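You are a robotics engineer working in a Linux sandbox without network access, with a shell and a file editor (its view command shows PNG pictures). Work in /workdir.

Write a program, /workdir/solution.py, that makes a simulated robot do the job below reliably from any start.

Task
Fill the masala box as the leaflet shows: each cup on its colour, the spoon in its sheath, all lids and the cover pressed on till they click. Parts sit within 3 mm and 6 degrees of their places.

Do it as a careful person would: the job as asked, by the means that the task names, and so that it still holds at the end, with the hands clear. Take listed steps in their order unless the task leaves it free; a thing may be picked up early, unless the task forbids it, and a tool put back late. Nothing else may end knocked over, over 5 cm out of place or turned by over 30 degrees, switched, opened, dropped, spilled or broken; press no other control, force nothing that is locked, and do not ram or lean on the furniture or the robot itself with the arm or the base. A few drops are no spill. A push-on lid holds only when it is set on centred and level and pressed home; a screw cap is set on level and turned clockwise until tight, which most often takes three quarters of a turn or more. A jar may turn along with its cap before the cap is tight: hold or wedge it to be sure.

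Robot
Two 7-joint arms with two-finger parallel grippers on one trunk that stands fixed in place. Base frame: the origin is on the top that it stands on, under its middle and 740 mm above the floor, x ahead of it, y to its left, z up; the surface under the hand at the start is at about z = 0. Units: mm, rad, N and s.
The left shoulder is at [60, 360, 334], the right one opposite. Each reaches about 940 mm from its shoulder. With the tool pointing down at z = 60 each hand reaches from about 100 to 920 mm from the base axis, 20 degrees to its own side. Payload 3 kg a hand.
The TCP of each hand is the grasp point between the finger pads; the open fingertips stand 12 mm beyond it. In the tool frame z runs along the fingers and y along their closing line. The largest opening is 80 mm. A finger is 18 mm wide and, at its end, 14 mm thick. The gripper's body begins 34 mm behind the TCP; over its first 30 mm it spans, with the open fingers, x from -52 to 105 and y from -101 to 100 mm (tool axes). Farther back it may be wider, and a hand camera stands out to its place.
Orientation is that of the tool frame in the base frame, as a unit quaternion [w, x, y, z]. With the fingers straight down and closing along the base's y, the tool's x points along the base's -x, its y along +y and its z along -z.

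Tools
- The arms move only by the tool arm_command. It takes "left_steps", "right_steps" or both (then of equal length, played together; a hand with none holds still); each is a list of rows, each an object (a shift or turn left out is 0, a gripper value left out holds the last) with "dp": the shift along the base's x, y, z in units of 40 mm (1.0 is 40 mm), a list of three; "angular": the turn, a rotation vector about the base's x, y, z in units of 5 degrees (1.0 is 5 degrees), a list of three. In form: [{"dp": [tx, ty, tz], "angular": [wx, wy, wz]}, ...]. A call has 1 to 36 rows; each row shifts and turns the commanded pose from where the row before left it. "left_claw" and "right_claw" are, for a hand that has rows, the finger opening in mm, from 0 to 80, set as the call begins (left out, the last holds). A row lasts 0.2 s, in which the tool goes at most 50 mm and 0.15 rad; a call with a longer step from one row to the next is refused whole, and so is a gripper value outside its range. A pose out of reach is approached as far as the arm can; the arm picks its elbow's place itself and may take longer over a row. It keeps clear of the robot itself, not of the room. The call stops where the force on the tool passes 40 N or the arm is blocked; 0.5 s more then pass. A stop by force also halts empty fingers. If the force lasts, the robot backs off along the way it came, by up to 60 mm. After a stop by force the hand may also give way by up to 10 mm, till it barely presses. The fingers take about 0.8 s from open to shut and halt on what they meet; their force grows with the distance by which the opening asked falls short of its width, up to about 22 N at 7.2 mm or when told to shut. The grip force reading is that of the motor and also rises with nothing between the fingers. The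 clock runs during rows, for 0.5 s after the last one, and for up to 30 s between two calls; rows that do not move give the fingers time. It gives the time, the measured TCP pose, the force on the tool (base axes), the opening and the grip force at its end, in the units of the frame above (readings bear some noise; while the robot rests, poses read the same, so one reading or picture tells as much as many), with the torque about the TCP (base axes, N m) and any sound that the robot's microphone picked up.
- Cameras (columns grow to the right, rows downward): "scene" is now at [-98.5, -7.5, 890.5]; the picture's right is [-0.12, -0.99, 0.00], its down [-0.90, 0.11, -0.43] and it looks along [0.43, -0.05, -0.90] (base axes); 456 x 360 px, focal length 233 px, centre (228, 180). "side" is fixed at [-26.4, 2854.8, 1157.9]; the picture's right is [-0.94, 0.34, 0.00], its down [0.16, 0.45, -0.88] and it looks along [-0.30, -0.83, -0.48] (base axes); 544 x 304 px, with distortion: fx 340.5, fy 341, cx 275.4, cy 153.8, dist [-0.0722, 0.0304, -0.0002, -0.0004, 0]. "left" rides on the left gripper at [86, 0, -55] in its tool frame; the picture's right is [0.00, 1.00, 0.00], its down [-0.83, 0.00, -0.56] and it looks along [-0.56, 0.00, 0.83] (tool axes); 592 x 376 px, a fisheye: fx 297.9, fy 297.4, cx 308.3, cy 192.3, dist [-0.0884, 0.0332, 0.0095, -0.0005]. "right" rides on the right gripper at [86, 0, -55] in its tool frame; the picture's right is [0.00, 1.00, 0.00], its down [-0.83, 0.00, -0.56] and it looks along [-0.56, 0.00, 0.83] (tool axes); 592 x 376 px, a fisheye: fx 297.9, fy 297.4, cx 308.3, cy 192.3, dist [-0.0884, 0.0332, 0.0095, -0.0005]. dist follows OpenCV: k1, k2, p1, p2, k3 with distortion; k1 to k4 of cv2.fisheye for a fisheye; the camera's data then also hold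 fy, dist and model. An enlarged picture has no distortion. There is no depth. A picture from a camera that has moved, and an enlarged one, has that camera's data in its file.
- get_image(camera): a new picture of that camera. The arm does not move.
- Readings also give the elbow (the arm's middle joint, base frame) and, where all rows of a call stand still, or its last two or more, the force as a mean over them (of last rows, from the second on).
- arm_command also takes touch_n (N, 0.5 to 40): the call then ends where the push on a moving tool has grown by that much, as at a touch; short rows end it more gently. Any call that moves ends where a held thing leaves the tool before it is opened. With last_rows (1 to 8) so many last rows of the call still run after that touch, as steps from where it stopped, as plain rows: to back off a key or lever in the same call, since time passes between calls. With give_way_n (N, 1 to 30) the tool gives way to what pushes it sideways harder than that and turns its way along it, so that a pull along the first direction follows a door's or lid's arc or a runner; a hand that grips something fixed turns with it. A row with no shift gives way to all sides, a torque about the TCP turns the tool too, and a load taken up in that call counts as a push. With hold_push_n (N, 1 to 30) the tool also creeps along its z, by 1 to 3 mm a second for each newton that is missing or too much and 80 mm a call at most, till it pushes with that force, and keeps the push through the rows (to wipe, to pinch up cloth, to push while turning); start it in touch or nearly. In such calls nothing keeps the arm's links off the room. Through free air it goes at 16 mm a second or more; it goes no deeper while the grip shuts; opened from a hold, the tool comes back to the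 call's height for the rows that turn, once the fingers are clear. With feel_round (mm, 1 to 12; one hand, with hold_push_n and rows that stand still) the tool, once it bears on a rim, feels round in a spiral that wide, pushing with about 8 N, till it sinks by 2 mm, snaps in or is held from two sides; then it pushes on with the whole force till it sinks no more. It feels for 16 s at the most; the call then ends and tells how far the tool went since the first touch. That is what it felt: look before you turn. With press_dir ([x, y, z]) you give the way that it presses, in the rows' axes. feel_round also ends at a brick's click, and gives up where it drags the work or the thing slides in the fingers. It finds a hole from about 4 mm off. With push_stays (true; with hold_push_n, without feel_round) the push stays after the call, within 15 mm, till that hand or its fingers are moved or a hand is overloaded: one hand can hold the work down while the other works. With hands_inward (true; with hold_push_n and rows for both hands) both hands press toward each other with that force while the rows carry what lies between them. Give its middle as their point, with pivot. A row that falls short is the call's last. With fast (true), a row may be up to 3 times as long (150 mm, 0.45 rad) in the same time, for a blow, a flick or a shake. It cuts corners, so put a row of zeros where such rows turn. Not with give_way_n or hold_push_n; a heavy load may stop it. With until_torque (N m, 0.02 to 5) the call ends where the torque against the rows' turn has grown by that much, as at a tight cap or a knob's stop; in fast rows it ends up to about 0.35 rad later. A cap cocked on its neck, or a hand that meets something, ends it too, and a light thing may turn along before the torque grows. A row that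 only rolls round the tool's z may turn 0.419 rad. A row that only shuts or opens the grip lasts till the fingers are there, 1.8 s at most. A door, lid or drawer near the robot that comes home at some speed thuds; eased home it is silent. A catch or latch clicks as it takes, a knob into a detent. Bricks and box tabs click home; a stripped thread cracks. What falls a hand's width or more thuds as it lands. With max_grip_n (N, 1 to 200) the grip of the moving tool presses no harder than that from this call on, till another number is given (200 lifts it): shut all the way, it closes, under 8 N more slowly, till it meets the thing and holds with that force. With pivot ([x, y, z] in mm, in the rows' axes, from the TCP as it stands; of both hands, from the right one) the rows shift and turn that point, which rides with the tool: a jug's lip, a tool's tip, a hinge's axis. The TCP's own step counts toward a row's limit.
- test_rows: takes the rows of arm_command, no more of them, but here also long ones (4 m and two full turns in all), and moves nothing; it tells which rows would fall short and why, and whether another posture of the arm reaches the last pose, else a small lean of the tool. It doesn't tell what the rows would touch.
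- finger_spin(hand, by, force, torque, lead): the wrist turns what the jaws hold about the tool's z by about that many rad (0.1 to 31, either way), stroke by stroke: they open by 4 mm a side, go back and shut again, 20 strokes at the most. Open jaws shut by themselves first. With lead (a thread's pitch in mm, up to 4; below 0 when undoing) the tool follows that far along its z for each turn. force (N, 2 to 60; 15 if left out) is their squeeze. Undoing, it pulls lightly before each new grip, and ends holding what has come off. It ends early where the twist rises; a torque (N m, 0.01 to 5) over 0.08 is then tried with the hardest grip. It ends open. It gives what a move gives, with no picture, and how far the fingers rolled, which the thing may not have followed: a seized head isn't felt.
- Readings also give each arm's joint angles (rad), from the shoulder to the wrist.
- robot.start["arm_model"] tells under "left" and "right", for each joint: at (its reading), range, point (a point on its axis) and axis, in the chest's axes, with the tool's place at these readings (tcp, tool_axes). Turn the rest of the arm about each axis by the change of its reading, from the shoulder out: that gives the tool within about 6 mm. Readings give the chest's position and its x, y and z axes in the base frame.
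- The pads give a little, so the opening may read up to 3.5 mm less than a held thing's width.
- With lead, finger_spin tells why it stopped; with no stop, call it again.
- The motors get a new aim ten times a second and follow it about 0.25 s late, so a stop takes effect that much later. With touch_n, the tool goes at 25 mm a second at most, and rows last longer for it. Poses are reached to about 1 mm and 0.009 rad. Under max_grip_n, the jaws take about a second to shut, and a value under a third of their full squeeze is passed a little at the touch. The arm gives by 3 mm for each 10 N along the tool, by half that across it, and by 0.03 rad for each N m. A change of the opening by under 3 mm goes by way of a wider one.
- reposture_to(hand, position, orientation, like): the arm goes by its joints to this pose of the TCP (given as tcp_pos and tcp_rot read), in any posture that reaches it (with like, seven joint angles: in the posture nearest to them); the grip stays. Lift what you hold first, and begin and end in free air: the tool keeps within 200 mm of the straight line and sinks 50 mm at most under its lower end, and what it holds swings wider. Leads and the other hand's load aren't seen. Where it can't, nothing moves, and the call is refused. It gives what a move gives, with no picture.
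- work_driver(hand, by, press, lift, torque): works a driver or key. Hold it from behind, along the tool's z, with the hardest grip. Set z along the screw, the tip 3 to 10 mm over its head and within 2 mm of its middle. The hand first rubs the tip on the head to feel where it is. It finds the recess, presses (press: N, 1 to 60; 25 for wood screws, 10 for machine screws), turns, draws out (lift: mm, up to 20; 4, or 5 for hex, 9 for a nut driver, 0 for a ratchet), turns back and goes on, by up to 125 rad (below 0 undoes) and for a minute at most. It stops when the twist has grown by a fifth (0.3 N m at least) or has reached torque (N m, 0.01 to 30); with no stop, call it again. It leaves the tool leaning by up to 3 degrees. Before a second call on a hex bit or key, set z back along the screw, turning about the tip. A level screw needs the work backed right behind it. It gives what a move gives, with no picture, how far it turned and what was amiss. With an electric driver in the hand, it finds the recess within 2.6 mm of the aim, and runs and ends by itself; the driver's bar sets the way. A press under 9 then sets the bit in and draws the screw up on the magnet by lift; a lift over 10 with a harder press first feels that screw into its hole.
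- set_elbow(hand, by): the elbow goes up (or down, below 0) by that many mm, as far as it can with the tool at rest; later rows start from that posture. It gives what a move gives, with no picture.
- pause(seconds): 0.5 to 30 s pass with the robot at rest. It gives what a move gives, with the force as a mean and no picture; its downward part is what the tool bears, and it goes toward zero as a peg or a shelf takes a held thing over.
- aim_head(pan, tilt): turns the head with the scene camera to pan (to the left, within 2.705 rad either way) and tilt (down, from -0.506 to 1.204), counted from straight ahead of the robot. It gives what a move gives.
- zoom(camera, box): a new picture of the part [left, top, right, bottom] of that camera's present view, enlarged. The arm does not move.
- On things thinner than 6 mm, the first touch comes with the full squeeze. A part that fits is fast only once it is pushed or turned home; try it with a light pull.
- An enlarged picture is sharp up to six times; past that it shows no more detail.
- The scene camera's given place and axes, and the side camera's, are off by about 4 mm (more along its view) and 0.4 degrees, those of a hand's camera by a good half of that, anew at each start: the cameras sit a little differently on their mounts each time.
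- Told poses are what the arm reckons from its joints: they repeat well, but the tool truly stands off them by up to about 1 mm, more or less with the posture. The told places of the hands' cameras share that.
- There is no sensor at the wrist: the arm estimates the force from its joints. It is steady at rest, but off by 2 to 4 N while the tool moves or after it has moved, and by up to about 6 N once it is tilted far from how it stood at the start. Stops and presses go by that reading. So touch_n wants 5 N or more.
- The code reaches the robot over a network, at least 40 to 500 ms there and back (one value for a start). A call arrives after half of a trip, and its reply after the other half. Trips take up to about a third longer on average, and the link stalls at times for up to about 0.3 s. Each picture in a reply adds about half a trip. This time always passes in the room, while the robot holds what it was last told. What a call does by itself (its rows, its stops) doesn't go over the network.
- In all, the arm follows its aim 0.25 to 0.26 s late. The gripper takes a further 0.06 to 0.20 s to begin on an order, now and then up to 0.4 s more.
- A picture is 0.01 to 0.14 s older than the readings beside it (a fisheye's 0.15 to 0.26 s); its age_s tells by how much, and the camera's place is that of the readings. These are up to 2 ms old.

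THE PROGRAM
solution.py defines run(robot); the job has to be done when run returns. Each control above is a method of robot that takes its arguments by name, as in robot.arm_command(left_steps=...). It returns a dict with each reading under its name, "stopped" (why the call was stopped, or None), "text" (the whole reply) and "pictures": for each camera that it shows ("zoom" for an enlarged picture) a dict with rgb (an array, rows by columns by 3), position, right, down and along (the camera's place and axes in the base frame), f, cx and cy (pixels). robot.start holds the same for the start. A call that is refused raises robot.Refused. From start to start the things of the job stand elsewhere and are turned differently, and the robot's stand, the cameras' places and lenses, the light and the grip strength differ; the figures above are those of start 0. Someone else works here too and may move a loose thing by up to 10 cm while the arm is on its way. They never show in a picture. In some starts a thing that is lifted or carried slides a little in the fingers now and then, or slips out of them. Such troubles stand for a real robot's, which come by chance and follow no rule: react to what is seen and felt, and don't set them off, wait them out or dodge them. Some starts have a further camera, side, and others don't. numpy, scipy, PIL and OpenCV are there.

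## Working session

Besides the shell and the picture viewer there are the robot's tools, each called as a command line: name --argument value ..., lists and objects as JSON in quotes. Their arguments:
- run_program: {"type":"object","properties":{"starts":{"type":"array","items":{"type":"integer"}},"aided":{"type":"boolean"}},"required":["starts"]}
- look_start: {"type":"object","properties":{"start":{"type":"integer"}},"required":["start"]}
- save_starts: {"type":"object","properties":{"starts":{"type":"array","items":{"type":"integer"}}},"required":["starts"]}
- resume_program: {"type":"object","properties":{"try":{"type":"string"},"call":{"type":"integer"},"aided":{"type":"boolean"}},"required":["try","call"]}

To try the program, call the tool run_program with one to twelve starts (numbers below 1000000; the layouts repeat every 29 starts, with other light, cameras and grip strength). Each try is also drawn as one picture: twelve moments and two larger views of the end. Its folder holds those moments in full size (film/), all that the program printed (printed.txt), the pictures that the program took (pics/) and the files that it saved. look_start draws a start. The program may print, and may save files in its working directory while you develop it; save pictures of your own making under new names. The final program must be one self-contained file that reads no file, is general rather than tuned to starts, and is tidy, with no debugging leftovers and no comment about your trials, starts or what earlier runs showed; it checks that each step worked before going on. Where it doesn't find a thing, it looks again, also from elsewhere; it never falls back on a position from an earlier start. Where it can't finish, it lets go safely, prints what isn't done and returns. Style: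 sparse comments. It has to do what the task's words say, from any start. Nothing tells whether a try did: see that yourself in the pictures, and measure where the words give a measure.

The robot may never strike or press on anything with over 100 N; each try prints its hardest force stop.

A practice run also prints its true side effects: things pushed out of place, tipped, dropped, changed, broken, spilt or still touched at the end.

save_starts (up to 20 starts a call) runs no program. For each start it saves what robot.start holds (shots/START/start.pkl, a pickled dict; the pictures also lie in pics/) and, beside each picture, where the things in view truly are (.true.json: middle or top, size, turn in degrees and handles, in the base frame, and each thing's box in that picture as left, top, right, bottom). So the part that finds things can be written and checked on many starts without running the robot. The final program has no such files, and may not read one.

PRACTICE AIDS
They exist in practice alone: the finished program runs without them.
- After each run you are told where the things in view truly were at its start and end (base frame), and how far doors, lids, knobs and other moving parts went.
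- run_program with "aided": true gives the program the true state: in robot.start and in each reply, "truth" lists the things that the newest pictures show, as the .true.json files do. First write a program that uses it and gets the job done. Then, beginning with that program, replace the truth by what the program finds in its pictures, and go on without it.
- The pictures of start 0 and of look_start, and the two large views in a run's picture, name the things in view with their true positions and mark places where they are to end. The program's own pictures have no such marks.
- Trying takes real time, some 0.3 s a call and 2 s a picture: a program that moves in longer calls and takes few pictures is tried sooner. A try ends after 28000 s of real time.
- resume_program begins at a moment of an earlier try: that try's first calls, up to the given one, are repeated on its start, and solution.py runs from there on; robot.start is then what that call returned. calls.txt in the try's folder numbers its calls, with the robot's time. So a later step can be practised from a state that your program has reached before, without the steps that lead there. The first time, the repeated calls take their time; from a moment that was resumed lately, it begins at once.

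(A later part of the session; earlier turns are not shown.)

```bash
cd /workdir; cat dev/src/40_rig.py dev/src/50_eyes.py dev/src/55_grips.py
```

```text
# ---------------------------------------------------------------- moving

REST = np.array([330.0, 520.0, 520.0])
MAST_TOP = np.array([-10.0, 0.0, 950.0])


@dataclass
class Approach:
    """The tool's way from free air, through a gate, to where it works."""
    axes: np.ndarray
    start: np.ndarray
    gate: np.ndarray
    end: np.ndarray
    cost: float = 0.0


def pose_only(axes, tcp, cost=0.0):
    return Approach(axes, tcp, tcp, tcp, cost)


class Rig:
    """Moves the arms without touching the room."""

    def __init__(self, robot, room):
        self.robot, self.room, self.state = robot, room, robot.start
        self.arms = [Arm(name, robot.start["arm_model"][name], robot.start["chest position"])
                     for name in ("left", "right")]
        self.failed, self.still = [], False
        for arm, side in zip(self.arms, (1, -1)):
            tcp, axes = REST[None] * [1, side, 1], tool_down([0.0])
            options = arm.inverse(tcp, axes, arm.plain_roll(tcp, axes))[:, 0]
            arm.rest = min(options[arm.slack(options) > 0.1], key=lambda q: abs(q[2]) + abs(q[4]))

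    def read(self, arm, what):
        return np.array(self.state[f"{arm.name}_{what}"])

    def pose(self, arm):
        return self.read(arm, "tcp_pos"), Rotation.from_quat(np.roll(self.read(arm, "tcp_rot"), -1)).as_matrix()

    def joints(self, arm):
        return self.read(arm, "joint angles")

    def other(self, arm):
        return self.arms[arm is self.arms[0]]

    def hand_gap(self, tcp, axes, opening, load=None, skip=()):
        """The distance of a hand and its load to the room, and their points."""
        body = place(HAND_BODY if load is None else np.vstack([HAND_BODY, load.hull()]), tcp, axes)
        fingers = place(finger_points(opening), tcp, axes)
        gaps = self.room.gap(body, skip), self.room.above_floor(body), self.room.gap(fingers, skip, True)
        return np.concatenate(gaps, -1).min(-1), np.concatenate([body, fingers], -2)

    def gaps(self, arm, q, other_q, opening, load=None, skip=()):
        """For rows of joint angles: the distances to the room and to what the robot keeps free round itself."""
        tcp, axes, balls = arm.forward(q)
        room, hand = self.hand_gap(tcp, axes, opening, load, skip)
        room = np.minimum(room, (self.room.gap(balls[:, 4:], skip) - LINK_RADII[4:]).min(1))
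        points = np.concatenate([balls[:, 4:], hand], 1)
        radii = np.concatenate([LINK_RADII[4:], np.zeros(hand.shape[1])])
        far = len(LINK_RADII) - 4 - WRIST_BALLS
        own = np.minimum(self.base_gap(points[:, far:], arm.shoulder),
                         self.ball_gap(points[:, far:], balls[:, :3], LINK_RADII[:3]) - 27) - radii[far:]
        other = self.other(arm)
        other_tcp, other_axes, other_balls = other.forward(other_q)
        other_hand = place(np.array([(0, -70, -55), (0, 70, -55), (0, 0, -25), (80, 0, -55)]), other_tcp, other_axes)
        rest = np.min([
            self.ball_gap(points, np.concatenate([other_balls, other_hand], 1), np.r_[LINK_RADII, [55] * 4]) - 72,
            self.base_gap(points, other.shoulder) - 4, self.column_gap(points, MAST_TOP, 92)], 0)
        return room, np.minimum(own.min(1), (rest - radii).min(1))

    def base_gap(self, points, shoulder):
        foot = np.maximum(apart(points, shoulder) - 104, points[..., 2] - 155)
        return np.minimum(foot, self.column_gap(points, shoulder, 80))

    @staticmethod
    def column_gap(points, top, radius):
        return np.hypot(apart(points, top), np.maximum(points[..., 2] - top[2], 0)) - radius

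    @staticmethod
    def ball_gap(points, middles, radii):
        return np.min([np.linalg.norm(points - middles[:, None, k], axis=-1) - r for k, r in enumerate(radii)], 0)

    def postures(self, arm, approaches, opening, skip=(), nearness=0.4, enough=4):
        """The feasible approaches as (cost, approach, joint angles at its start), best first."""
        if approaches:
            ends = (np.array([getattr(a, k) for a in approaches]) for k in ("end", "axes"))
            approaches = [a for a, gap in zip(approaches, self.hand_gap(*ends, opening, None, skip)[0]) if gap > 2]
        if not approaches:
            return []
        spread = np.radians(np.arange(-180, 180, 10))
        which = np.repeat(np.arange(len(approaches)), len(spread))
        axes, start, gate, end, cost = (np.array([getattr(a, k) for a in approaches], float)[which]
                                        for k in ("axes", "start", "gate", "end", "cost"))
        for way in self.failed:
            cost += 3 * ((np.linalg.norm(end - way.end, axis=1) < 20) & (np.abs(axes - way.axes).max((1, 2)) < 0.5))
        roll = arm.plain_roll(end, axes) + np.tile(spread, len(approaches))
        q = np.array([arm.inverse(tcp, axes, roll) for tcp in (start, gate, end)])
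        slack, sweep = arm.slack(q).min(0), np.ptp(q, axis=0)
        branch, i = np.nonzero((slack > 0.07) & (sweep[..., 3:].max(-1) < 0.8))
        q, slack, sweep = q[:, branch, i], slack[branch, i], sweep[branch, i]
        cost = (cost[i] + 5 * np.maximum(0.3 - slack, 0) + 0.6 * np.abs(q[2, :, 2]) + 0.4 * np.abs(q[2, :, 4])
                + 0.5 * sweep.max(1, initial=0) + nearness * np.abs(q[0] - self.joints(arm)).max(1, initial=0))
        for refused in arm.refused:
            cost += 3 * (np.abs(q[0] - refused).max(1, initial=0) < 0.4)
        found, other_q = {}, self.other(arm).rest
        for batch in np.array_split(np.argsort(cost), max(1, len(cost) // 60)):
            if not len(batch) or (len(found) >= enough and cost[batch[0]] > min(f[0] for f in found.values())):
                break
            room, own = np.minimum(self.gaps(arm, q[0, batch], other_q, opening, arm.load, skip),
                                   self.gaps(arm, q[2, batch], other_q, opening, None, skip))
            total = cost[batch] + 0.15 * np.maximum(20 - room, 0) + 0.2 * np.maximum(12 - own, 0)
            for k in np.nonzero((room > 2) & (own > 0))[0]:
                n = which[i[batch[k]]]
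                if total[k] < found.get(n, [np.inf])[0]:
                    found[n] = (total[k], approaches[n], q[0, batch[k]])
        return sorted(found.values(), key=lambda f: f[0])

    def handiest(self, approaches):
        return min(self.arms, key=lambda arm: min((f[0] for f in self.postures(arm, approaches, arm.opening)), default=np.inf))

    def route(self, arm, goal):
        """Joint angles to pass through on a clear way to the goal, by a lazily checked road map."""
        start = self.joints(arm)
        gaps = partial(self.gaps, arm, other_q=self.joints(self.other(arm)), opening=arm.opening, load=arm.load)
        upright = arm.load.axes if arm.load else DOWN
        tcp, axes, _ = arm.forward([start, goal])
        room, own = gaps([start, goal])
        least_room, least_own = min(15, room.min() - 1), min(11, own.min() - 2)
        lowest = min(tcp[:, 2].min() - 15, 130)
        lean = 1.2 if arm.load is None else 0.3 if arm.load.kind == "cup" else 0.7
        lean = max(lean, between(axes @ upright[:, 2], UP).max() + 0.05)

        def fine(q):
            p, r, _ = arm.forward(q)
            a, b = gaps(q)
            return (a > least_room) & (b > least_own) & (p[:, 2] > lowest) & (between(r @ upright[:, 2], UP) < lean)

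        def clear(a, b):
            return fine(np.linspace(a, b, int(np.abs(a - b).max() / 0.04) + 3)[1:-1]).all()

        if clear(start, goal):
            return [goal]
        n = 6000
        share = RANDOM.uniform(-0.1, 1.1, (n, 1))
        via = tcp[0] + share * (tcp[1] - tcp[0]) + RANDOM.normal(size=(n, 3)) * [70, 70, 50] + [15, 0, 25]
        level = rot(2, RANDOM.uniform(-np.pi, np.pi, n)) @ upright.T
        nodes = arm.inverse(via, level, RANDOM.uniform(-np.pi, np.pi, n)).reshape(-1, 7)
        nodes = nodes[arm.slack(nodes) > 0.1]
        detour = np.linalg.norm(nodes - start, axis=1) + np.linalg.norm(nodes - goal, axis=1)
        nodes = nodes[np.argsort(detour * RANDOM.uniform(1, 1.5, len(nodes)))[:700]]
        nodes = np.vstack([start, goal, nodes[fine(nodes)][:350]])
        length = np.linalg.norm(nodes[:, None] - nodes, axis=-1)
        cost, passed = length + 0.25 * length ** 2 + 0.5, set()
        for _ in range(400):
            _, before = dijkstra(cost, indices=0, return_predecessors=True)
            if before[1] < 0:
                break
            way = [1]
            while way[0]:
                way.insert(0, before[way[0]])
            for a, b in zip(way, way[1:]):
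                if (a, b) not in passed and not clear(nodes[a], nodes[b]):
                    cost[a, b] = cost[b, a] = 0
                    break
                passed.add((a, b))
            else:
                k, short = 0, []
                while way[k] != 1:
                    k = next(j for j in range(len(way) - 1, k, -1) if j == k + 1 or clear(nodes[way[k]], nodes[way[j]]))
                    short.append(nodes[way[k]])
                return short
        raise NoWay(f"no clear way for the {arm.name} arm")

    def call(self, arm, control, **arguments):
        """Runs one of the robot's controls and makes sure that the hand still has its load."""
        try:
            self.state = getattr(self.robot, control)(**arguments)
        except self.robot.Refused as why:
            raise NoWay(f"{control} was refused: {why}")
        self.still = control == "pause"
        arm.opening = max(float(self.read(arm, "width")), 0.0)
        if arm.load and (arm.opening < 4 or "left the" in (self.state["stopped"] or "")):
            kind, arm.load = arm.load.kind, None
            raise Lost(f"the {kind} slipped out of the {arm.name} hand")
        return self.state

    def repose(self, arm, goal, halvings=2):
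        """Goes by the joints; in halves where the tool would swing wide or the robot finds no way."""
        start = self.joints(arm)
        tcp, axes, _ = arm.forward(np.linspace(start, goal, 17))
        wide = (np.linalg.norm(tcp - np.linspace(tcp[0], tcp[-1], 17), axis=1).max() > 170
                or tcp[:, 2].min() < tcp[[0, -1], 2].min() - 40)
        if not wide:
            try:
                self.call(arm, "reposture_to", hand=arm.name, position=tcp[-1].tolist(), like=goal.tolist(),
                          orientation=np.roll(Rotation.from_matrix(axes[-1]).as_quat(), 1).tolist())
                if self.state["stopped"]:
                    raise Trouble(self.state["stopped"])
                return
            except NoWay:
                if not halvings:
                    raise
        for q in ((start + goal) / 2, goal):
            self.repose(arm, q, halvings - (not wide))

    def travel(self, arm, goal):
        if np.abs(goal - self.joints(arm)).max() > 0.02:
            for q in self.route(arm, goal):
                self.repose(arm, q)

    def park(self, arm):
        if np.abs(arm.rest - self.joints(arm)).max() > 0.15:
            self.travel(arm, arm.rest)

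    def rows(self, arm, legs, axes):
        """Rows from the tool's pose through (place, row length) pairs; the first leg also turns it."""
        here, now = self.pose(arm)
        spin, rows = Rotation.from_matrix(axes @ now.T).as_rotvec(), []
        for there, step in legs:
            n = int(max(1, np.ceil(np.linalg.norm(there - here) / step), np.ceil(np.linalg.norm(spin) / 0.1)))
            rows += [{"dp": ((there - here) / n / 40).tolist(), "angular": (np.degrees(spin) / n / 5).tolist()}] * n
            here, spin = there, np.zeros(3)
        return {f"{arm.name}_steps": rows}

    def reaches(self, arm, way):
        rows = self.rows(arm, [(way.gate, 25), (way.end, 25)], way.axes)
        return "every row is in reach" in self.robot.test_rows(**rows)["text"]

    def go(self, arm, approaches, skip=()):
        """Goes to the start of the best approach that the arm can follow."""
        self.park(self.other(arm))
        why = f"the {arm.name} arm cannot get there"
        for _ in range(6):
            found = self.postures(arm, approaches, arm.opening, skip)
            if not found:
                break
            _, way, q = found[0]
            approaches = [other for other in approaches if other is not way]
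            try:
                self.travel(arm, q)
                if way.end is way.start or self.reaches(arm, way):
                    return way
            except NoWay as trouble:
                why = trouble
            arm.refused.append(q)
        raise NoWay(why)

    def slide(self, arm, legs, axes=None, **options):
        """Straight moves; tells whether something stopped them."""
        self.call(arm, "arm_command", **self.rows(arm, legs, self.pose(arm)[1] if axes is None else axes), **options)
        return bool(self.state["stopped"]) or "hand out of reach" in self.state["text"]

    def calm(self, arm):
        if not self.still:
            self.call(arm, "pause", seconds=0.5)

    def stay(self, arm, rows=1, **options):
        self.call(arm, "arm_command", **{f"{arm.name}_steps": [{}] * rows}, **options)

    def grip(self, arm, opening, force=200):
        self.stay(arm, **{f"{arm.name}_claw": float(opening)}, max_grip_n=force)
        return arm.opening
# ---------------------------------------------------------------- looking

CAMERA = np.array([86.0, 0.0, -55.0])


def outlooks(point, distance=350):
    """Poses in which the hand camera looks down on a point."""
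    sight = rot(1, np.radians(-24)) @ UP
    axes = [(tool_down(yaw, np.radians(pitch)), cost) for pitch, cost in ((24, 0), (12, 0.5)) for yaw in YAWS]
    return [pose_only(a, point - a @ (distance * sight + CAMERA), cost) for a, cost in axes]


def slant_outlooks(thing, distance=210):
    """Poses in which the hand camera sees a thing aslant."""
    poses = []
    for pitch, cost in ((0, 0), (15, 0), (30, 0.6)):
        for aside in (-0.6, -0.3, 0, 0.3, 0.6):
            sight = unit(np.array([-0.4, aside, 1]))
            for axes in tool_down(YAWS, np.radians(pitch)):
                slant = between(-axes @ sight, thing.axis)
                if 0.55 < slant < 0.85:
                    poses.append(pose_only(axes, thing.at(25) - axes @ (distance * sight + CAMERA), cost))
    return poses


class Eyes:
    """Takes pictures with the hand cameras."""

    def __init__(self, rig):
        self.rig, self.lenses, self.balance = rig, {}, {}
        for arm in rig.arms:
            picture, (tcp, axes) = rig.state["pictures"][arm.name], rig.pose(arm)
            origin, camera = self.told(picture)
            self.lenses[arm] = Lens(picture, (origin - tcp) @ axes, axes.T @ camera)
            self.balance[arm] = np.ones(3, np.float32)

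    @staticmethod
    def told(picture):
        return np.array(picture["position"]), np.array([picture["right"], picture["down"], picture["along"]]).T

    def view(self, arm, picture):
        tcp, axes = self.rig.pose(arm)
        origin, camera = self.told(picture)
        if arm.mount is not None:
            origin, camera = origin + axes @ arm.mount[:3], turn(axes @ arm.mount[3:]) @ camera
        view = View(picture, origin, camera).without(place(body, tcp, axes) for body in hand_bodies(arm.opening))
        if view.fisheye is not None:
            shanks = [(11, s * (arm.opening / 2 + y), -z) for s in (1, -1) for y in range(13, 21) for z in range(16, 25)]
            grey = np.median(view.colour(place(np.array(shanks), tcp, axes)), 0)
            self.balance[arm] = grey.mean() / grey
        view.rgb *= self.balance[arm]
        return view

    def past_load(self, arm, view):
        if arm.load is None or arm.load.kind == "cover":
            return view
        return view.without([arm.load.carried(*self.rig.pose(arm)).hull()])

    def wide(self, arm):
        self.rig.calm(arm)
        return self.past_load(arm, self.view(arm, self.rig.robot.get_image(camera=arm.name)["pictures"][arm.name]))

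    def close(self, arm, points):
        """An enlarged picture that takes in these points."""
        self.rig.calm(arm)
        lens, (tcp, axes) = self.lenses[arm], self.rig.pose(arm)
        uv = lens.project((points - tcp) @ axes)
        half = np.clip(np.ptp(uv, axis=0).max() / 2 + 22, 60, lens.size.min() / 2)
        middle = np.clip((uv.min(0) + uv.max(0)) / 2, half, lens.size - half)
        box = np.clip(np.r_[middle - half, middle + half], 0, np.tile(lens.size, 2))
        return self.view(arm, self.rig.robot.zoom(camera=arm.name, box=box.tolist())["pictures"]["zoom"])
# ---------------------------------------------------------------- holding and placing

# Opening before the grip, width when held, and squeeze.
GRIPS = {"lid": (30, 13, 200), "capped": (30, 13, 200), "cup": (70, 52, 200), "cover": (46, 26, 200),
         "spoon": (28, 15.7, 12)}
PITCH_COSTS = {0: 0, 15: 0.1, 30: 0.8, -15: 0.8, 40: 1.6, -27: 2, 50: 2.5, -38: 3, 58: 3.2, -48: 4, 70: 4}


def holds(kind, awkward=False):
    """The ways to hold a kind of thing, plainest first: the thing in the tool's axes, with a cost."""
    thing = Thing(kind, np.zeros(3))
    if kind == "spoon":
        return [(thing.seen_from(np.array([-5, 0, 53]), tool_down(yaw, np.radians(pitch))), cost)
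                for yaw, pitch, cost in ((0, -10, 0), (np.pi, 10, 3))]
    tips = {"lid": 12.5, "capped": 12.5 + LID_ON_CUP, "cup": 10, "cover": 16}[kind]
    found = []
    for pitch, cost in PITCH_COSTS.items():
        c, s = np.cos(np.radians(pitch)), abs(np.sin(np.radians(pitch)))
        for lean, shy in ((0, 3), (0.17, 0), (-0.17, 0), (0.17, 3), (-0.17, 3)) if awkward else ((0, 0),):
            tcp = [np.sign(pitch) * (max(12 * s - 9 * c, 0) + shy), 0, tips + 12 * c + 9 * s + 20 * abs(lean)]
            found.append((thing.seen_from(np.array(tcp), rot(0, lean) @ tool_down(0, np.radians(pitch))), cost + shy / 3))
    return found


def pitch_of(hold):
    return np.degrees(np.arctan2(hold.axis[0], -hold.axis[2]))


def squared(load):
    """A load as the closing pads leave it: midway between them and square to their faces."""
    height = SIZE[load.kind][1] - 5
    axes = swing(load.axis, load.axis * [1, 0, 1]) @ load.axes
    return replace(load, axes=axes, pos=load.at(height) * [1, 0, 1] - height * axes[:, 2])


@dataclass
class Berth:
    """Where a thing's foot is or is to be, fixed to the thing that is looked at for it."""
    on: Thing
    offset: tuple = (0, 0, 0)
    lift: float = 25
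    back: tuple = (0, 0, -70)
    pitches: tuple = (-90, 90)

    @property
    def foot(self):
        return self.on.pos + self.on.axes @ self.offset

    @property
    def skip(self):
        return () if self.on.kind == "box" else (self.on,)

    def outskirts(self):
        """What a picture of the berth has to take in."""
        if self.on.kind in ("box", "spot"):
            return self.foot + np.vstack([ring(60, z, 8) for z in (0, 30)])
        return self.on.hull()

    def way(self, hold, axes):
        """The approach that turns the tool least from these axes."""
        # What is held too steeply for the hand to clear the table is set down on its edge.
        lean = 0
        if self.on.kind == "spot":
            lean = np.radians(pitch_of(hold) - np.clip(pitch_of(hold), -36, 65 if hold.kind == "capped" else 50))
        if hold.kind == "spoon":
            axes = self.on.axes @ hold.axes.T
        else:
            axes = swing(axes @ rot(1, lean) @ hold.axis, self.on.axis) @ axes
        end = self.foot + SIZE[hold.kind][0] * abs(np.sin(lean)) * UP - axes @ hold.pos
        gate = end + self.lift * self.on.axis
        return Approach(axes, gate + axes @ self.back, gate, end)

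    def ways(self, hold):
        yaws = [0.0] if hold.kind == "spoon" else np.radians(np.arange(0, 360, 10))
        return [self.way(hold, self.on.axes @ rot(2, yaw) @ hold.axes.T) for yaw in yaws]

    def suits(self, hold):
        return self.pitches[0] < pitch_of(hold) < self.pitches[1]
```

```bash
cd /workdir; cat dev/src/60_job.py
```

```text
# ---------------------------------------------------------------- keeping track of the things

SURVEY = {"left": ((500, 350), (250, 350), (250, 100), (500, 100)),
          "right": ((500, -150), (250, -150), (250, -400), (250, -620), (500, -620), (500, -400))}
SURVEY_SHIFTS = ((0, 0), (90, 120), (-70, -90))
SMALL = ("cup", "lid", "capped")


class Lookout:
    """Finds and measures the things."""

    def __init__(self, robot):
        self.room = Room()
        self.rig = Rig(robot, self.room)
        self.eyes = Eyes(self.rig)
        self.seated, self.capped = [], []
        self.stowed = self.surveyed = False

    def one(self, kind):
        things = self.room.all(kind)
        if not things:
            raise Missing(f"no {kind} is to be seen")
        return things[0]

    def cup(self, spice):
        for thing in self.room.things:
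            if thing.spice == spice:
                return thing
        raise Missing(f"the {spice} cup is not to be seen")

    def sightings(self, arm, view, kinds, known=()):
        """(camera's place, thing) pairs from a wide view; small things not yet well known get an enlarged picture."""
        finders = {"box": partial(boxes, seated=self.seated), "cover": covers, "holder": holders}
        seen = [(view.origin, thing) for kind in kinds if kind in finders for thing in finders[kind](view)]
        small = [kind for kind in kinds if kind in SMALL]
        for thing in small_things(view, small) if small else ():
            near = [t.score for _, t in known if t.kind in SMALL and apart(t.at(20), thing.at(20)) < 25]
            if max(near, default=0) < 0.7 and len(near) < 3:
                close = self.eyes.past_load(arm, self.eyes.close(arm, thing.hull()))
                thing = identify(close, thing, small)
                if thing.score > 0.48:
                    seen.append((close.origin, replace(thing, tint=filling(view, thing))))
        return seen

    def survey(self):
        """Looks over the whole table, and again from other places while something is missing."""
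        left = [spice for spice in SEATS if spice not in self.seated]
        unlidded = [spice for spice in left if spice not in self.capped]
        wanted = {"box": 1, "cover": 1, "holder": int(not self.stowed), "cup": len(unlidded), "lid": len(unlidded),
                  "capped": len(left) - len(unlidded)}
        floor, seen = False, []
        for shift in SURVEY_SHIFTS:
            for arm in self.rig.arms:
                for aim in SURVEY[arm.name]:
                    try:
                        self.rig.go(arm, outlooks(np.r_[np.add(aim, shift), 0]))
                    except NoWay:
                        continue
                    view = self.eyes.wide(arm)
                    floor = floor | floor_seen(view)
                    seen += self.sightings(arm, view, [kind for kind in wanted if wanted[kind]], seen)
            self.take_stock(seen, unlidded)
            map_room(floor, self.room)
            if all(len(self.room.all(kind)) >= count for kind, count in wanted.items()):
                break
        self.surveyed = True

    def take_stock(self, seen, unlidded):
        def best(kinds, spacing):
            return best_of([pair for pair in seen if pair[1].kind in kinds], spacing)

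        box, cover = best(["box"], 150)[:1], best(["cover"], 150)[:1]
        small = [t for t in best(SMALL, 40) if all(apart(t.pos, b.pos) > 110 for b in box)]
        cups = name_cups([t for t in small if t.kind == "cup"], unlidded)
        lids = [t for t in small if t.kind == "lid"][:len(unlidded)]
        capped = [replace(t, spice=spice) for t, spice in zip((t for t in small if t.kind == "capped"),
                                                              (s for s in self.capped if s not in self.seated))]
        things = box + cover + cups + lids + capped
        holder = [h for h in best(["holder"], 30) if all(apart(h.pos, t.pos) > SIZE[t.kind][0] for t in things)][:1]
        self.room.things = things + (holder or self.room.all("holder"))
        if not self.stowed:
            self.room.things += [replace(h, kind="spoon") for h in self.room.all("holder")]

    def calibrate(self, arm):
        """Learns how the hand's camera is mounted by turning it over the box."""
        box, shots = self.one("box"), []
        self.rig.go(arm, [pose_only(tool_down(yaw), box.at(170)) for yaw in YAWS])
        tcp, axes = self.rig.pose(arm)
        roll = self.rig.joints(arm)[6]
        for goal in np.clip(roll, arm.low[6] + 1.5, arm.high[6] - 1.5) + np.array([1.2, 0, -1.2]):
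            turned = axes @ rot(2, (goal - roll) * arm.sign[6])
            self.rig.slide(arm, [(tcp, 25)], turned)
            shots.append((self.eyes.close(arm, box.hull()), self.rig.pose(arm)[1]))
        mount, found = mount_error(shots, fit_box(shots[1][0], box, (), [10, 10, 6, 0, 0, 0.1]))
        if found.score < 0.45:
            raise Lost("the box is not where it was seen")
        arm.mount, box.pos, box.axes = mount, found.pos, found.axes

    def measure(self, view, berth):
        """The thing that a berth is fixed to, if it is near where it is thought to be."""
        thing = berth.on
        if thing.kind == "spot":
            points = thing.pos + np.vstack([ring(r, 0, 24) for r in (10, 22, 34)])
            points = points[view.shows(points)]
            return thing if np.sum(~np.any(floor_kinds(view.colour(points)), 0)) < 30 else None
        if thing.kind == "box":
            return measure_box(view, thing, self.seated, berth.offset)
        if thing.kind in ("holder", "spoon"):
            return measure_holder(view, thing)
        if thing.kind == "cup":
            found = fit(view, thing, [5, 5, 0.4 + 3 * thing.tilt, 0, 0, 0])
            return found if found.score > 0.45 and apart(found.pos, thing.pos) < 5 else None
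        found = settle(view, thing, 10)
        return found if found.score > 0.52 else None

    def measure_load(self, arm, view):
        tcp, axes = self.rig.pose(arm)
        load = arm.load.carried(tcp, axes)
        leeway = np.array([3, 2, 1.5, 0.05, 0.1, 0.05] if load.kind == "spoon" else [4, 1.5, 4, 0.04, 0.2, 0.04])
        found = fit(view, load, leeway, None, axes, 24)
        if found.score < 0.55:
            shifted = fit(view, load, 2.5 * leeway, None, axes, 80)
            found = shifted if shifted.score > found.score + 0.1 else found
        if found.score < 0.3:
            raise Trouble(f"the {load.kind} does not sit well in the hand")
        arm.load = found.seen_from(tcp, axes)

    def sight(self, arm, berth):
        """Measures a berth, and the load with it, in one picture."""
        held = [arm.load.carried(*self.rig.pose(arm)).hull()] if arm.load else []
        view = self.eyes.close(arm, np.vstack([berth.outskirts(), *held]))
        if arm.load:
            self.measure_load(arm, view)
        found = self.measure(self.eyes.past_load(arm, view), berth)
        if found:
            berth.on.pos, berth.on.axes = found.pos, found.axes
        return bool(found)

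    def look_down(self, point, arm):
        """Brings this arm's camera over a point, or else the other's; gives the arm."""
        for last in (False, True):
            try:
                self.rig.go(arm, outlooks(point * [1, 1, 0], 300))
                return arm
            except NoWay:
                if last:
                    raise
                arm = self.rig.other(arm)

    def search(self, arm, thing):
        """Looks round for a thing that is no longer where it was."""
        arm = self.look_down(thing.pos, arm)
        kinds = ["holder"] if thing.kind == "spoon" else ["cup", "lid"] if thing.kind in ("cup", "lid") else [thing.kind]
        known = [(None, replace(t, score=1)) for t in self.room.things if t is not thing and t.kind in SMALL]
        found = [t for _, t in self.sightings(arm, self.eyes.wide(arm), kinds, known)
                 if t.kind == thing.kind.replace("spoon", "holder") and apart(t.pos, thing.pos) < 150
                 and (t.kind != "cup" or tint_gap(t.tint, thing.spice) < 0.4)]
        if not found:
            raise Lost(f"the {thing.kind} is not where it was seen")
        best = max(found, key=lambda t: t.score)
        for moved in [thing] + (self.room.all("holder") if thing.kind == "spoon" else []):
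            moved.pos, moved.axes = best.pos, best.axes

    def inspect(self, arm, cup):
        """Measures a cup aslant, as its tilt does not show from straight above."""
        for _ in range(4):
            outlook = self.rig.go(arm, slant_outlooks(cup))
            view = self.eyes.past_load(arm, self.eyes.close(arm, cup.hull()))
            found = max((settle(view, cup, leeway) for leeway in (5, 10)), key=lambda t: t.score)
            if found.score < 0.5 or tint_gap(filling(view, found), cup.spice) > 0.45:
                self.rig.failed.append(outlook)
                self.search(arm, cup)
                continue
            cup.pos, cup.axes, cup.score = found.pos, found.axes, found.score
            if between(view.origin - cup.pos, cup.axis) > 0.4:
                return
        raise Lost(f"the {cup.spice} cup cannot be made out")

    def sits(self, arm, thing, berth):
        """Looks whether what was let go sits in its place."""
        view = self.eyes.close(arm, np.vstack([thing.hull(), berth.on.hull()]))
        box = fit_box(view.without([thing.hull()]), berth.on, self.seated, [8, 8, 0.5, 0, 0, 0.15])
        if box.score > 0.3:
            berth.on.pos, berth.on.axes = box.pos, box.axes
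        shape = raised(LID_TOP, LID_ON_CUP * UP) if thing.kind == "capped" else SHAPES["bowl"]
        found = fit(view, replace(thing, pos=berth.foot), [5, 5, 0.3, 0.12, 0.12, 0.1], shape)
        thing.score = found.score
        return found.score > 0.35 and apart(found.at(40), berth.foot) < 4.5 and found.tilt < 0.1

    def free_spots(self, radius):
        """Flat, free places between the arms, the roomiest first."""
        points = self.room.floor
        level = np.round(points[..., 2] / BOARD_TOP) * BOARD_TOP
        size = int(2 * radius / FLOOR_STEP) + 1
        flat = cv2.erode((np.abs(points[..., 2] - level) < 2).astype(np.uint8), np.ones((size, size))) > 0
        points = np.dstack([points[..., :2], level])[flat]
        room = self.room.gap(points + 10 * UP) - radius
        worth = np.minimum(room, 70) - 0.25 * np.linalg.norm((points[:, :2] - [330, 0]) * [1, 0.6], axis=1)
        worth[(room < 15) | (apart(points, np.array([-10, 0, 0])) < 200) | (points[:, 1] > 420)] = -np.inf
        while np.isfinite(worth.max(initial=-np.inf)):
            spot = points[np.argmax(worth)]
            worth[apart(points, spot) < 50] = -np.inf
            yield Thing("spot", spot)


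# ---------------------------------------------------------------- handling the things

TOUCH = 8.0


class Handler(Lookout):
    """Picks things up, sets them down and presses them on."""

    taken_from = None

    def pick_berth(self, thing):
        if thing.kind == "cover":
            return Berth(thing, back=(0, 0, -105))
        if any(apart(box.pos, thing.pos) < 100 for box in self.room.all("box")):
            return Berth(thing, lift=82, back=(-28, 0, -25))
        return Berth(thing)

    def effort(self, arm, hold, berth):
        found = berth.suits(hold) and self.rig.postures(arm, berth.ways(hold), GRIPS[hold.kind][0], berth.skip, 0, 1)
        return found[0][0] if found else np.inf

    def choose(self, things, onward, awkward=False):
        """The easiest arm, hold and thing; onward(arm, hold) tells the effort of what follows."""
        best = (np.inf, None, None, None)
        for hold, cost in holds(things[0].kind, awkward):
            for arm in self.rig.arms:
                rest = cost + onward(arm, hold) if cost < best[0] else np.inf
                for thing in things:
                    if rest < best[0]:
                        total = rest + self.effort(arm, hold, self.pick_berth(thing))
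                        best = min(best, (total, arm, hold, thing), key=lambda option: option[0])
        return best[1:]

    def hover(self, arm, berth, hold=None):
        """Goes over a berth and looks; gives the way in."""
        for _ in range(5):
            planned = self.rig.go(arm, berth.ways(hold or arm.load), berth.skip)
            if not self.sight(arm, berth):
                if berth.on.kind == "spot":
                    raise NoWay("a place that was free is taken")
                self.rig.failed.append(planned)
                (self.inspect if berth.on.kind == "cup" else self.search)(arm, berth.on)
                continue
            way = berth.way(hold or arm.load, planned.axes)
            if np.linalg.norm(way.end - planned.end) < 15 and np.abs(way.axes - planned.axes).max() < 0.25:
                if self.rig.hand_gap(way.end, way.axes, arm.opening, None, berth.skip)[0] > 0 and self.rig.reaches(arm, way):
                    return way
                self.rig.failed.append(way)
        raise Trouble(f"no way in to the {berth.on.kind} was found")

    def lower(self, arm, way, beyond):
        """Goes through the gate and on until it touches; tells how far short of the end that is."""
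        axis = unit(way.gate - way.end)
        if self.rig.slide(arm, [(way.gate, 15)], way.axes):
            self.rig.failed.append(way)
            raise Trouble(f"the {arm.name} hand was stopped on its way in")
        self.rig.slide(arm, [(way.gate, 5), (way.end + 10 * axis, 5), (way.end - beyond * axis, 2)], way.axes, touch_n=TOUCH)
        return (self.rig.pose(arm)[0] - way.end) @ axis

    def rise(self, arm, way):
        self.rig.slide(arm, [(self.rig.pose(arm)[0] + way.gate - way.end, 10), (way.start, 20)])

    def pick(self, arm, hold, thing):
        opening, width, force = GRIPS[thing.kind]
        if abs(arm.opening - opening) > 2:
            self.rig.grip(arm, opening)
        for _ in range(3):
            way = self.hover(arm, self.pick_berth(thing), hold)
            if self.lower(arm, way, 0) > 2.5:
                self.rig.failed.append(way)
            elif abs(self.rig.grip(arm, 0, force) - width) < 2.5:
                self.room.things.remove(thing)
                self.taken_from = replace(thing, kind="spot")
                arm.load = squared(thing.seen_from(*self.rig.pose(arm)))
                return self.rise(arm, way)
            else:
                self.rig.grip(arm, opening)
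            self.rise(arm, way)
        raise Trouble(f"the {thing.kind} was missed")

    def release(self, arm, way):
        thing, arm.load = arm.load.carried(*self.rig.pose(arm)), None
        self.rig.grip(arm, GRIPS[thing.kind][1] + 10)
        self.rise(arm, way)
        return thing

    def put_down(self, arm):
        kind = arm.load.kind
        if kind == "spoon":
            holder = self.one("holder")
            berths = (Berth(replace(holder, axes=rot(2, yaw)), lift=32) for yaw in YAWS[np.argsort(np.abs(YAWS))])
        elif kind == "cover":
            berths = [Berth(self.taken_from)]
        else:
            berths = (Berth(spot, lift=40, back=(-20, 0, -55)) for spot in self.free_spots(SIZE[kind][0] + 3))
        for berth in islice((berth for berth in berths if self.effort(arm, arm.load, berth) < 8), 6):
            try:
                way = self.hover(arm, berth)
            except NoWay:
                continue
            if self.lower(arm, way, BOARD_TOP + 2) < BOARD_TOP + 3:
                return self.room.things.append(self.release(arm, way))
            self.rise(arm, way)
        raise NoWay(f"there is no place to put the {kind} down")

    def fetch(self, things, onward):
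        """Picks up one of the things in a hold that suits what follows, by way of a free spot if need be."""
        kind = things[0].kind
        for _ in range(3):
            arm, hold, thing = self.choose(things, onward)
            if arm:
                self.pick(arm, hold, thing)
                return arm
            self.shift(things)
            things = self.room.all(kind)[-1:]
        raise NoWay(f"the {kind} cannot be taken to its place")

    def shift(self, things):
        """Moves one of the things to a place that is easier to reach."""
        for awkward in (False, True) if things[0].kind in SMALL else ():
            arm, hold, thing = self.choose(things, lambda arm, hold: 0, awkward)
            if arm:
                self.pick(arm, hold, thing)
                return self.put_down(arm)
        raise NoWay(f"the {things[0].kind} is out of reach")

    def heard_click(self):
        return any(line.startswith("heard") and ("snap" in line or "click" in line)
                   for line in self.rig.state["text"].split("\n"))

    def press_on(self, arm, berth, force):
        """Sets the held lid or cover on and presses till it clicks."""
        for _ in range(3):
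            way = self.hover(arm, berth)
            short = self.lower(arm, way, 4)
            if not self.heard_click() and self.rig.state["stopped"] and short < 5:
                self.rig.stay(arm, 8, hold_push_n=force, press_dir=(-berth.on.axis).tolist())
            if self.heard_click():
                return way
            self.rise(arm, way)
            if berth.on.kind == "cup":
                self.inspect(arm, berth.on)
        raise Trouble(f"the {arm.load.kind} did not click")

    def set_in(self, arm, berth):
        """Lowers the load into its seat or sheath and lets go."""
        for _ in range(4):
            way = self.hover(arm, berth)
            short = self.lower(arm, way, 1.5)
            for options in ({}, {"feel_round": 3}):
                if 2.5 < short < (8 if arm.load.kind == "capped" else 21):
                    self.rig.stay(arm, 6, hold_push_n=6, press_dir=[0, 0, -1], **options)
                    short = self.rig.pose(arm)[0][2] - way.end[2]
            if short < 2.5:
                return self.release(arm, way)
            self.rise(arm, way)
        raise Trouble(f"the {arm.load.kind} did not go into its place")

    def leave(self, arm, thing, berth):
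        """Makes sure that what was let go is in its place."""
        if not self.sits(arm, thing, berth):
            self.rig.go(arm, outlooks(berth.foot, 250))
            if not self.sits(arm, thing, berth):
                raise Lost(f"the {thing.kind} does not sit in its place")

    def clear_hands(self):
        for arm in self.rig.arms:
            tcp, axes = self.rig.pose(arm)
            if arm.load is None and arm.opening < 20:
                self.rig.grip(arm, 26)
            if tcp[2] < 140:
                self.rig.slide(arm, [(tcp + 25 * UP, 10), (np.r_[tcp[:2], 150], 20)])
            if arm.load:
                self.put_down(arm)

    def let_go(self):
        """Sets whatever is still held down right where it is."""
        for arm in self.rig.arms:
            if arm.load:
                tcp, axes = self.rig.pose(arm)
                end = tcp - arm.load.carried(tcp, axes).pos[2] * UP
                way = Approach(axes, tcp, end + 90 * UP, end)
                self.lower(arm, way, 2)
                self.release(arm, way)


# ---------------------------------------------------------------- the job

class Job(Handler):
    def prepare(self):
        for arm in self.rig.arms:
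            if arm.mount is None:
                self.calibrate(arm)

    def stow_spoon(self):
        berth = Berth(self.one("box"), SHEATH, 32)
        arm = self.fetch([self.one("spoon")], partial(self.effort, berth=berth))
        self.leave(arm, self.set_in(arm, berth), berth)
        self.stowed = True

    def fill(self, spice):
        seat = Berth(self.one("box"), SEATS[spice], 82, (-28, 0, -25), (-20, 35))
        arm = None if spice in self.capped else self.cap(spice, seat)
        arm = arm or self.fetch([self.cup(spice)], partial(self.effort, berth=seat))
        self.leave(arm, self.set_in(arm, seat), seat)
        self.seated.append(spice)

    def cap(self, spice, seat):
        """Presses a lid on the cup; gives the arm if it can go on to the seat with the same hold."""
        def berth():
            return Berth(self.cup(spice), LID_ON_CUP * UP, back=(-8, 0, -70), pitches=(-5, 55))

        def onward(arm, hold):
            effort = self.effort(arm, hold, berth())
            as_cup = replace(hold, kind="capped", pos=hold.at(-LID_ON_CUP))
            return effort + (effort < np.inf and min(self.effort(arm, as_cup, seat), 4))

        self.one("lid")
        self.inspect(self.rig.handiest(slant_outlooks(self.cup(spice))), self.cup(spice))
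        if all(self.effort(arm, hold, berth()) == np.inf for hold, _ in holds("lid") for arm in self.rig.arms):
            self.shift([self.cup(spice)])
        arm = self.fetch(self.room.all("lid"), onward)
        way = self.press_on(arm, berth(), 12)
        self.capped.append(spice)
        self.room.things.remove(self.cup(spice))
        arm.load = replace(arm.load, kind="capped", pos=arm.load.at(-LID_ON_CUP), spice=spice)
        self.rise(arm, way)
        if self.effort(arm, arm.load, seat) < 6:
            return arm
        self.put_down(arm)

    def close(self):
        berth = Berth(self.one("box"), COVER_ON_BOX * UP, 30, (0, 0, -60), (-5, 20))
        arm = self.fetch([self.one("cover")], partial(self.effort, berth=berth))
        self.release(arm, self.press_on(arm, berth, 18))

    def attempt(self, name, step):
        """Runs a step, again and again after clearing the hands and looking anew."""
        missing = 0
        for tries in range(10):
            try:
                if tries:
                    self.clear_hands()
                if not self.surveyed:
                    self.survey()
                step()
                return True
            except Trouble as trouble:
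                print(f"{name}: {trouble}")
                self.surveyed &= not isinstance(trouble, Lost) and tries == 0
                missing += isinstance(trouble, Missing)
                if missing > 1:
                    break
        return False

    def finish(self):
        for move in (self.clear_hands, self.let_go, *(partial(self.rig.park, arm) for arm in self.rig.arms)):
            try:
                move()
            except Trouble as trouble:
                print(f"while clearing the hands: {trouble}")


def run(robot):
    job = Job(robot)
    steps = [("cameras checked", job.prepare), ("spoon in its sheath", job.stow_spoon),
             *((f"{spice} cup capped and seated", partial(job.fill, spice)) for spice in SEATS),
             ("cover pressed on", job.close)]
    while steps and job.attempt(*steps[0]):
        steps.pop(0)
    job.finish()
    print("Not done: " + "; ".join(name for name, _ in steps) if steps else "The masala box is filled and closed.")
```

```bash
cd /workdir; cat dev/debug.py dev/drops.py dev/drop_data.py dev/t41.py dev/rep.sh dev/sub.py
```

```text
# ================= dev only
import pickle as _pk, time as _tm, traceback as _tb
np.set_printoptions(precision=1, suppress=True, linewidth=200)
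_LOG = dict(truth={}, n=0, shots=[], t0=_tm.time(), depth=0)
_NAMES = {'box': 'masala box', 'lid': 'cup lid', 'spoon': 'spice spoon', 'cover': 'window cover'}
def _true(t):
    T = _LOG.get('last') or []
    name = _NAMES.get(t.kind, f'{t.spice} cup')
    h = 18.5 if t.kind == 'capped' else SIZE[t.kind][1] / 2
    c = [u for u in T if u['name'] == name]
    if not c: return ''
    u = min(c, key=lambda u: np.linalg.norm(t.at(h) - u['centre']))
    return f" err {t.at(h) - u['centre']} tilt {u['tilt']}" + (f" yaw {u['yaw'] + 90}" if t.kind in ('box', 'spoon') else '')
def _d(x):
    if isinstance(x, Thing): return f"<{x.kind}{' ' + x.spice if x.spice else ''} {x.pos} t{np.degrees(x.tilt):.1f}" + (f" y{np.degrees(np.arctan2(x.axes[1, 0], x.axes[0, 0])):.1f}" if x.kind in ('box', 'spoon') else '') + f" s{x.score:.2f}>"
    if isinstance(x, Arm): return x.name
    if isinstance(x, Berth): return 'B' + _d(x.on)
    if isinstance(x, Approach): return f"way {x.end} lean {np.degrees(between(x.axes[:, 2], -UP)):.0f} yaw {np.degrees(np.arctan2(-x.axes[1, 0], -x.axes[0, 0])):.0f}"
    if isinstance(x, (tuple, list)): return '(' + ', '.join(map(_d, x[:4])) + ')'
    if isinstance(x, (float, np.floating)): return f'{x:.1f}'
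    if isinstance(x, (str, int, bool, np.bool_)) or x is None: return str(x)
    return '.'
_print = print
def _say(*a):
    with open('log.txt', 'a') as fh: _print(f"[{_LOG['n']:3d} {_LOG.get('t', 0):3.0f}]" + '  ' * _LOG['depth'], *a, file=fh)
def print(*a):
    _say('PRINT', *a)
    if str(a[0]).startswith(('Not done', 'The masala', 'wall', 'Trace')): _print(*a)
class _Spy:
    def __init__(s, r): s.r, s.start, s.Refused = r, r.start, r.Refused
    def __getattr__(s, k):
        def f(**a):
            out = getattr(s.r, k)(**a)
            _LOG['n'] += 1; _LOG['t'] = out.get('time', _LOG.get('t'))
            if a.get('feel_round') or a.get('hold_push_n'): _say('!', {q: v for q, v in a.items() if 'steps' not in q}, [l[:200] for l in out['text'].split('\n') if not l.startswith(('left', 'right', 'chest', 'head', 'time', 'truth'))], [out[h[:-5] + 'tcp_pos'] for h in a if 'steps' in h])
            if out.get('truth') and out.get('pictures'): _LOG['last'] = out['truth']
            odd = [l for l in out['text'].split('\n') if l.startswith('heard') or 'reach' in l and 'every row is in' not in l]
            if out.get('stopped') or odd: _say('!', k, (out.get('stopped') or '').replace('the force on the tool changed by as much as was asked', 'TOUCH')[:(46 if 'changed by as' in (out.get('stopped') or '') else 250)], [o[:160] for o in odd])
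            return out
        return f
def _wrap(cls, name, pre=False, post=True):
    f = getattr(cls, name)
    def g(self, *a, **k):
        if pre: _say(name, _d(a))
        _LOG['depth'] += pre
        try: out = f(self, *a, **k)
        finally: _LOG['depth'] -= pre
        if post: _say(name, '->', _d(out), post(self, out, *a) if callable(post) else '')
        return out
    setattr(cls, name, g)
for _n in ('pick', 'put_down', 'search', 'press_on', 'set_in', 'fill', 'clear_hands', 'shift'): _wrap(Job, _n, True, False)
_wrap(Job, 'survey', True, lambda s, o: ''.join('\n        ' + _d(t) for t in s.room.things) + f' {s.room.right_wall} {s.room.back_wall} {np.array(s.room.leaflet)}')
_wrap(Job, 'calibrate', False, lambda s, o, arm: f'{arm.name} {arm.mount[:3]} {np.degrees(arm.mount[3:]) * 10}')
_wrap(Job, 'measure', False, lambda s, o, v, b: _true(o) if o else '')
_wrap(Job, 'measure_load', False, lambda s, o, arm, v: f'{arm.load.pos} ax {np.degrees(arm.load.axis[:2])} s{arm.load.score:.2f}' + _true(arm.load.carried(*s.rig.pose(arm))))
_wrap(Job, 'lower', False, lambda s, o, arm, way, *b: f"{_d(way)} off {s.rig.pose(arm)[0] - way.end} F {s.rig.read(arm, 'wrist_force')}")
_wrap(Job, 'choose', False, lambda s, o, *a: f'pitch {np.degrees(np.arctan2(o[1].axis[0], -o[1].axis[2])):.0f}' if o[0] else '')
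_wrap(Rig, 'grip', False)
_wrap(Job, 'sits', False, lambda s, o, arm, t, b: f'{_d(t)} box' + _true(b.on))
_wrap(Job, 'inspect', False, lambda s, o, arm, t: f'{arm.name} {_d(t)}' + _true(t))
_call = Rig.call
def _call2(self, arm, control, **k):
    try: return _call(self, arm, control, **k)
    except NoWay as e:
        _say('REFUSED', arm.name, e, self.joints(arm).round(2).tolist(), np.round(k.get('like', 0), 2).tolist(), self.pose(arm)[0], np.array(k.get('position', 0))); raise
    except Lost as e:
        _say('SLIP', arm.name, control, self.pose(arm)[0]); raise
Rig.call = _call2
_reaches = Rig.reaches
def _reaches2(self, arm, way):
    ok = _reaches(self, arm, way)
    if not ok: _say('UNREACHED', arm.name, _d(way), self.joints(arm).round(2).tolist())
    return ok
Rig.reaches = _reaches2
def _keep(f):
    def g(self, arm, picture):
        v = f(self, arm, picture)
        if _KEEP:
            pic = dict(picture, rgb=cv2.imencode('.png', picture['rgb'])[1])
            with open('shots.pkl', 'ab') as fh:
                _pk.dump(dict(n=_LOG['n'], arm=arm.name, pic=pic, pose=self.rig.pose(arm), opening=arm.opening, mount=arm.mount, balance=self.balance[arm], load=arm.load and vars(arm.load), truth=_LOG.get('last'),
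                              things=[vars(t).copy() for t in self.rig.room.things], seated=list(_LOG['job'].seated)), fh)
        return v
    return g
_KEEP = True
Eyes.view = _keep(Eyes.view)
_init = Job.__init__
def _init2(self, robot): _init(self, robot); _LOG['job'] = self
Job.__init__ = _init2
_run = run
def run(robot):
    try: _run(_Spy(robot))
    except Exception: print(_tb.format_exc())
    print('wall %.0f cpu %.0f calls %d rss %d' % (_tm.time() - _LOG['t0'], _tm.process_time(), _LOG['n'], __import__('resource').getrusage(0).ru_maxrss / 1024))
def run(robot):
    import pickle
    robot = _Spy(robot); job = Job(robot); rig = job.rig; R = np.random.default_rng(int(abs(robot.start['left_tcp_pos'][0]) * 100 + abs(robot.start['right_tcp_pos'][1]) * 77)); out = []
    def known(name): return [u for u in _LOG['last'] if u['name'] == name]
    def drop(arm, where, pitch, tag):
        load = arm.load; now = np.radians(pitch_of(load))
        if tag in ('cup',): rig.slide(arm, [(rig.pose(arm)[0] + where, 20)])
        else: rig.go(arm, [pose_only(tool_down(yaw, now + np.radians(pitch)), where) for yaw in YAWS])
        p = rig.pose(arm)[0]; arm.load = None; rig.grip(arm, 50); rig.call(arm, 'pause', seconds=3); _say('DROP', load.kind, tag, p)
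        rig.grip(arm, 26); rig.slide(arm, [(p + 40 * UP, 20)])
        arm = job.look_down(p, arm); job.eyes.wide(arm); n0 = _LOG['n']
        name = _NAMES.get(load.kind, f'{load.spice} cup')
        c = [u for u in known(name) if load.kind != 'lid' or not any(apart(np.array(u['centre']), np.array(v['centre'])) < 8 for v in _LOG['last'] if v['name'].endswith(' cup') and abs(u['centre'][2] - v['centre'][2] - 23.5) < 1.5)
             and not any(apart(np.array(u['centre']), t.at(12)) < 12 for t in job.room.all('lid')) and not any(apart(np.array(u['centre']), np.array(o['true']['centre'])) < 32 for o in out if o['true'] and o['kind'] != 'spoon')]
        true = min(c, key=lambda u: apart(np.array(u['centre']), p)) if c else None
        rec = dict(kind=load.kind, tag=tag, true=true, wide=n0, at=p, zooms=[]); out.append(rec); _say('TRUE', true and (true['centre'], true['tilt']))
        if true:
            c = np.array(true['centre'], float); big = 130 if load.kind == 'cover' else 55; box = job.one('box')
            try:
                if apart(c, p) > 120: arm = job.look_down(c, arm); job.eyes.wide(arm); rec['wide'] = _LOG['n']
                job.eyes.close(arm, c + R.uniform(-10, 10, 3) * [1, 1, 0] + ring(big, 0, 8)); rec['zooms'].append(_LOG['n'])
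                if apart(c, box.pos) < 110: job.eyes.close(arm, box.hull()); rec['box'] = _LOG['n']
                rig.go(arm, [pose_only(tool_down(yaw), c + (110 + 30 * (load.kind == 'cover')) * UP) for yaw in R.choice(YAWS, 5)])
                job.eyes.close(arm, c + ring(big * 0.7, 0, 8)); rec['zooms'].append(_LOG['n'])
            except Trouble as e: _say('no look', e)
            if load.kind != 'cover' and apart(c, box.pos) > 110: job.room.things.append(Thing('holder' if load.kind == 'spoon' else 'cup', c - 15 * UP, spice='x'))
        pickle.dump(out, open('drops.pkl', 'wb'))
    def spot():
        s = list(islice(job.free_spots(45), 5)); return s[R.integers(len(s))].pos
    def capped(spice):
        seat = Berth(job.one('box'), SEATS[spice], 82, (-28, 0, -25), (-20, 35))
        return job.cap(spice, seat) or job.fetch([job.cup(spice)], partial(job.effort, berth=seat))
    def near_box(r, z): return job.one('box').pos + rot(2, R.uniform(0, 7))[:, 0] * r + z * UP
    def s_spoon(): drop(job.fetch([job.one('spoon')], lambda a, h: 0), spot() + 140 * UP, R.uniform(0, 10), 'table'); job.stowed = True
    def s_table(sp): drop(capped(sp), spot() + 140 * UP, R.uniform(45, 85), 'table')
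    def s_box(sp): drop(capped(sp), near_box(R.uniform(10, 105), 150), 0, 'box')
    def s_flip(sp): drop(job.fetch(job.room.all('lid'), lambda a, h: 0), spot() + 130 * UP, R.uniform(85, 105), 'table')
    def s_lidbox(sp): drop(job.fetch(job.room.all('lid'), lambda a, h: 0), near_box(R.uniform(10, 105), 130), 0, 'box')
    def s_cup(sp):
        b = Berth(job.cup(sp), LID_ON_CUP * UP, back=(-8, 0, -70), pitches=(-5, 55))
        arm = job.fetch(job.room.all('lid'), partial(job.effort, berth=b)); job.hover(arm, b); drop(arm, np.r_[R.uniform(-16, 16, 2), -R.uniform(0, 50)], 0, 'cup')
    def s_cover(): drop(job.fetch([job.one('cover')], lambda a, h: 0), near_box(R.uniform(0, 170), 150), 0, 'box')
    k = R.integers(0, 6); names = list(SEATS)
    steps = [job.prepare, s_spoon if R.random() < 0.45 else job.stow_spoon] + [partial(job.fill, s) for s in names[:k]]
    rest = [s_box if R.random() < 0.75 else s_lidbox] + list(R.permutation([s_table, s_flip, s_cup])) + [s_table, s_flip, s_cup]
    steps += [partial(f, s) for f, s in zip(rest, names[k:])] + [s_cover]
    job.survey()
    for step in steps:
        try: step()
        except Trouble as e:
            _say('PRINT', e)
            try: job.clear_hands()
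            except Trouble: break
    _print(len(out))
exec(open('/workdir/dev/shots.py').read())
def drops(pat='020'):
    for r in sorted(_g.glob(f'/workdir/runs/{pat}_*')):
        S=shots(r)
        for d in pickle.load(open(r+'/drops.pkl','rb')): yield r[-3:],d,S
exec(open('/workdir/dev/drop_data.py').read())
print({k:np.median(v[:,2]) for k,v in SHAPES.items()})
R=np.random.default_rng(1); ims=[]
for r,d,S in drops():
    t=d['true']
    if not d['zooms'] or d['kind'] not in sys.argv[1]: continue
    v=sview(S[d['zooms'][0]]); c=np.array(t['centre'],float); k=d['kind']; t0=time.time()
    mid=c+(v.origin-c)*(25-c[2])/(v.origin-c)[2]+R.uniform(-10,10,3)*[1,1,0]
    f=any_way_up(v,k,mid,[22,22,20]); h=18.5 if k=='capped' else SIZE[k][1]/2
    print(r,k,d['tag'],'tilt %d/%d'%(t['tilt'],np.degrees(f.tilt)),'err',(f.at(h)-c).round(0),'s%.2f'%f.score,'%.0fs'%(time.time()-t0),flush=True)
#!/bin/bash
cd /workdir; grep -E "PRINT|SLIP|REFUSED|UNREACHED|sits -> False|DROP" runs/$1*/log.txt | grep -v "wall \|is filled" | sed -e 's/runs.[0-9]*_//' -e 's/.log.txt//' -e 's/  */ /g' -e 's/reposture_to was refused: it found no way there; nothing moved/noway/' | cut -c1-${W:-150}
def sub(p,*pairs):
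    p='/workdir/dev/src/'+p if '/' not in p else '/workdir/'+p; s=open(p).read()
    for a,b in zip(pairs[::2],pairs[1::2]):
        assert s.count(a)==1,(p,a,s.count(a)); s=s.replace(a,b)
    open(p,'w').write(s)
```

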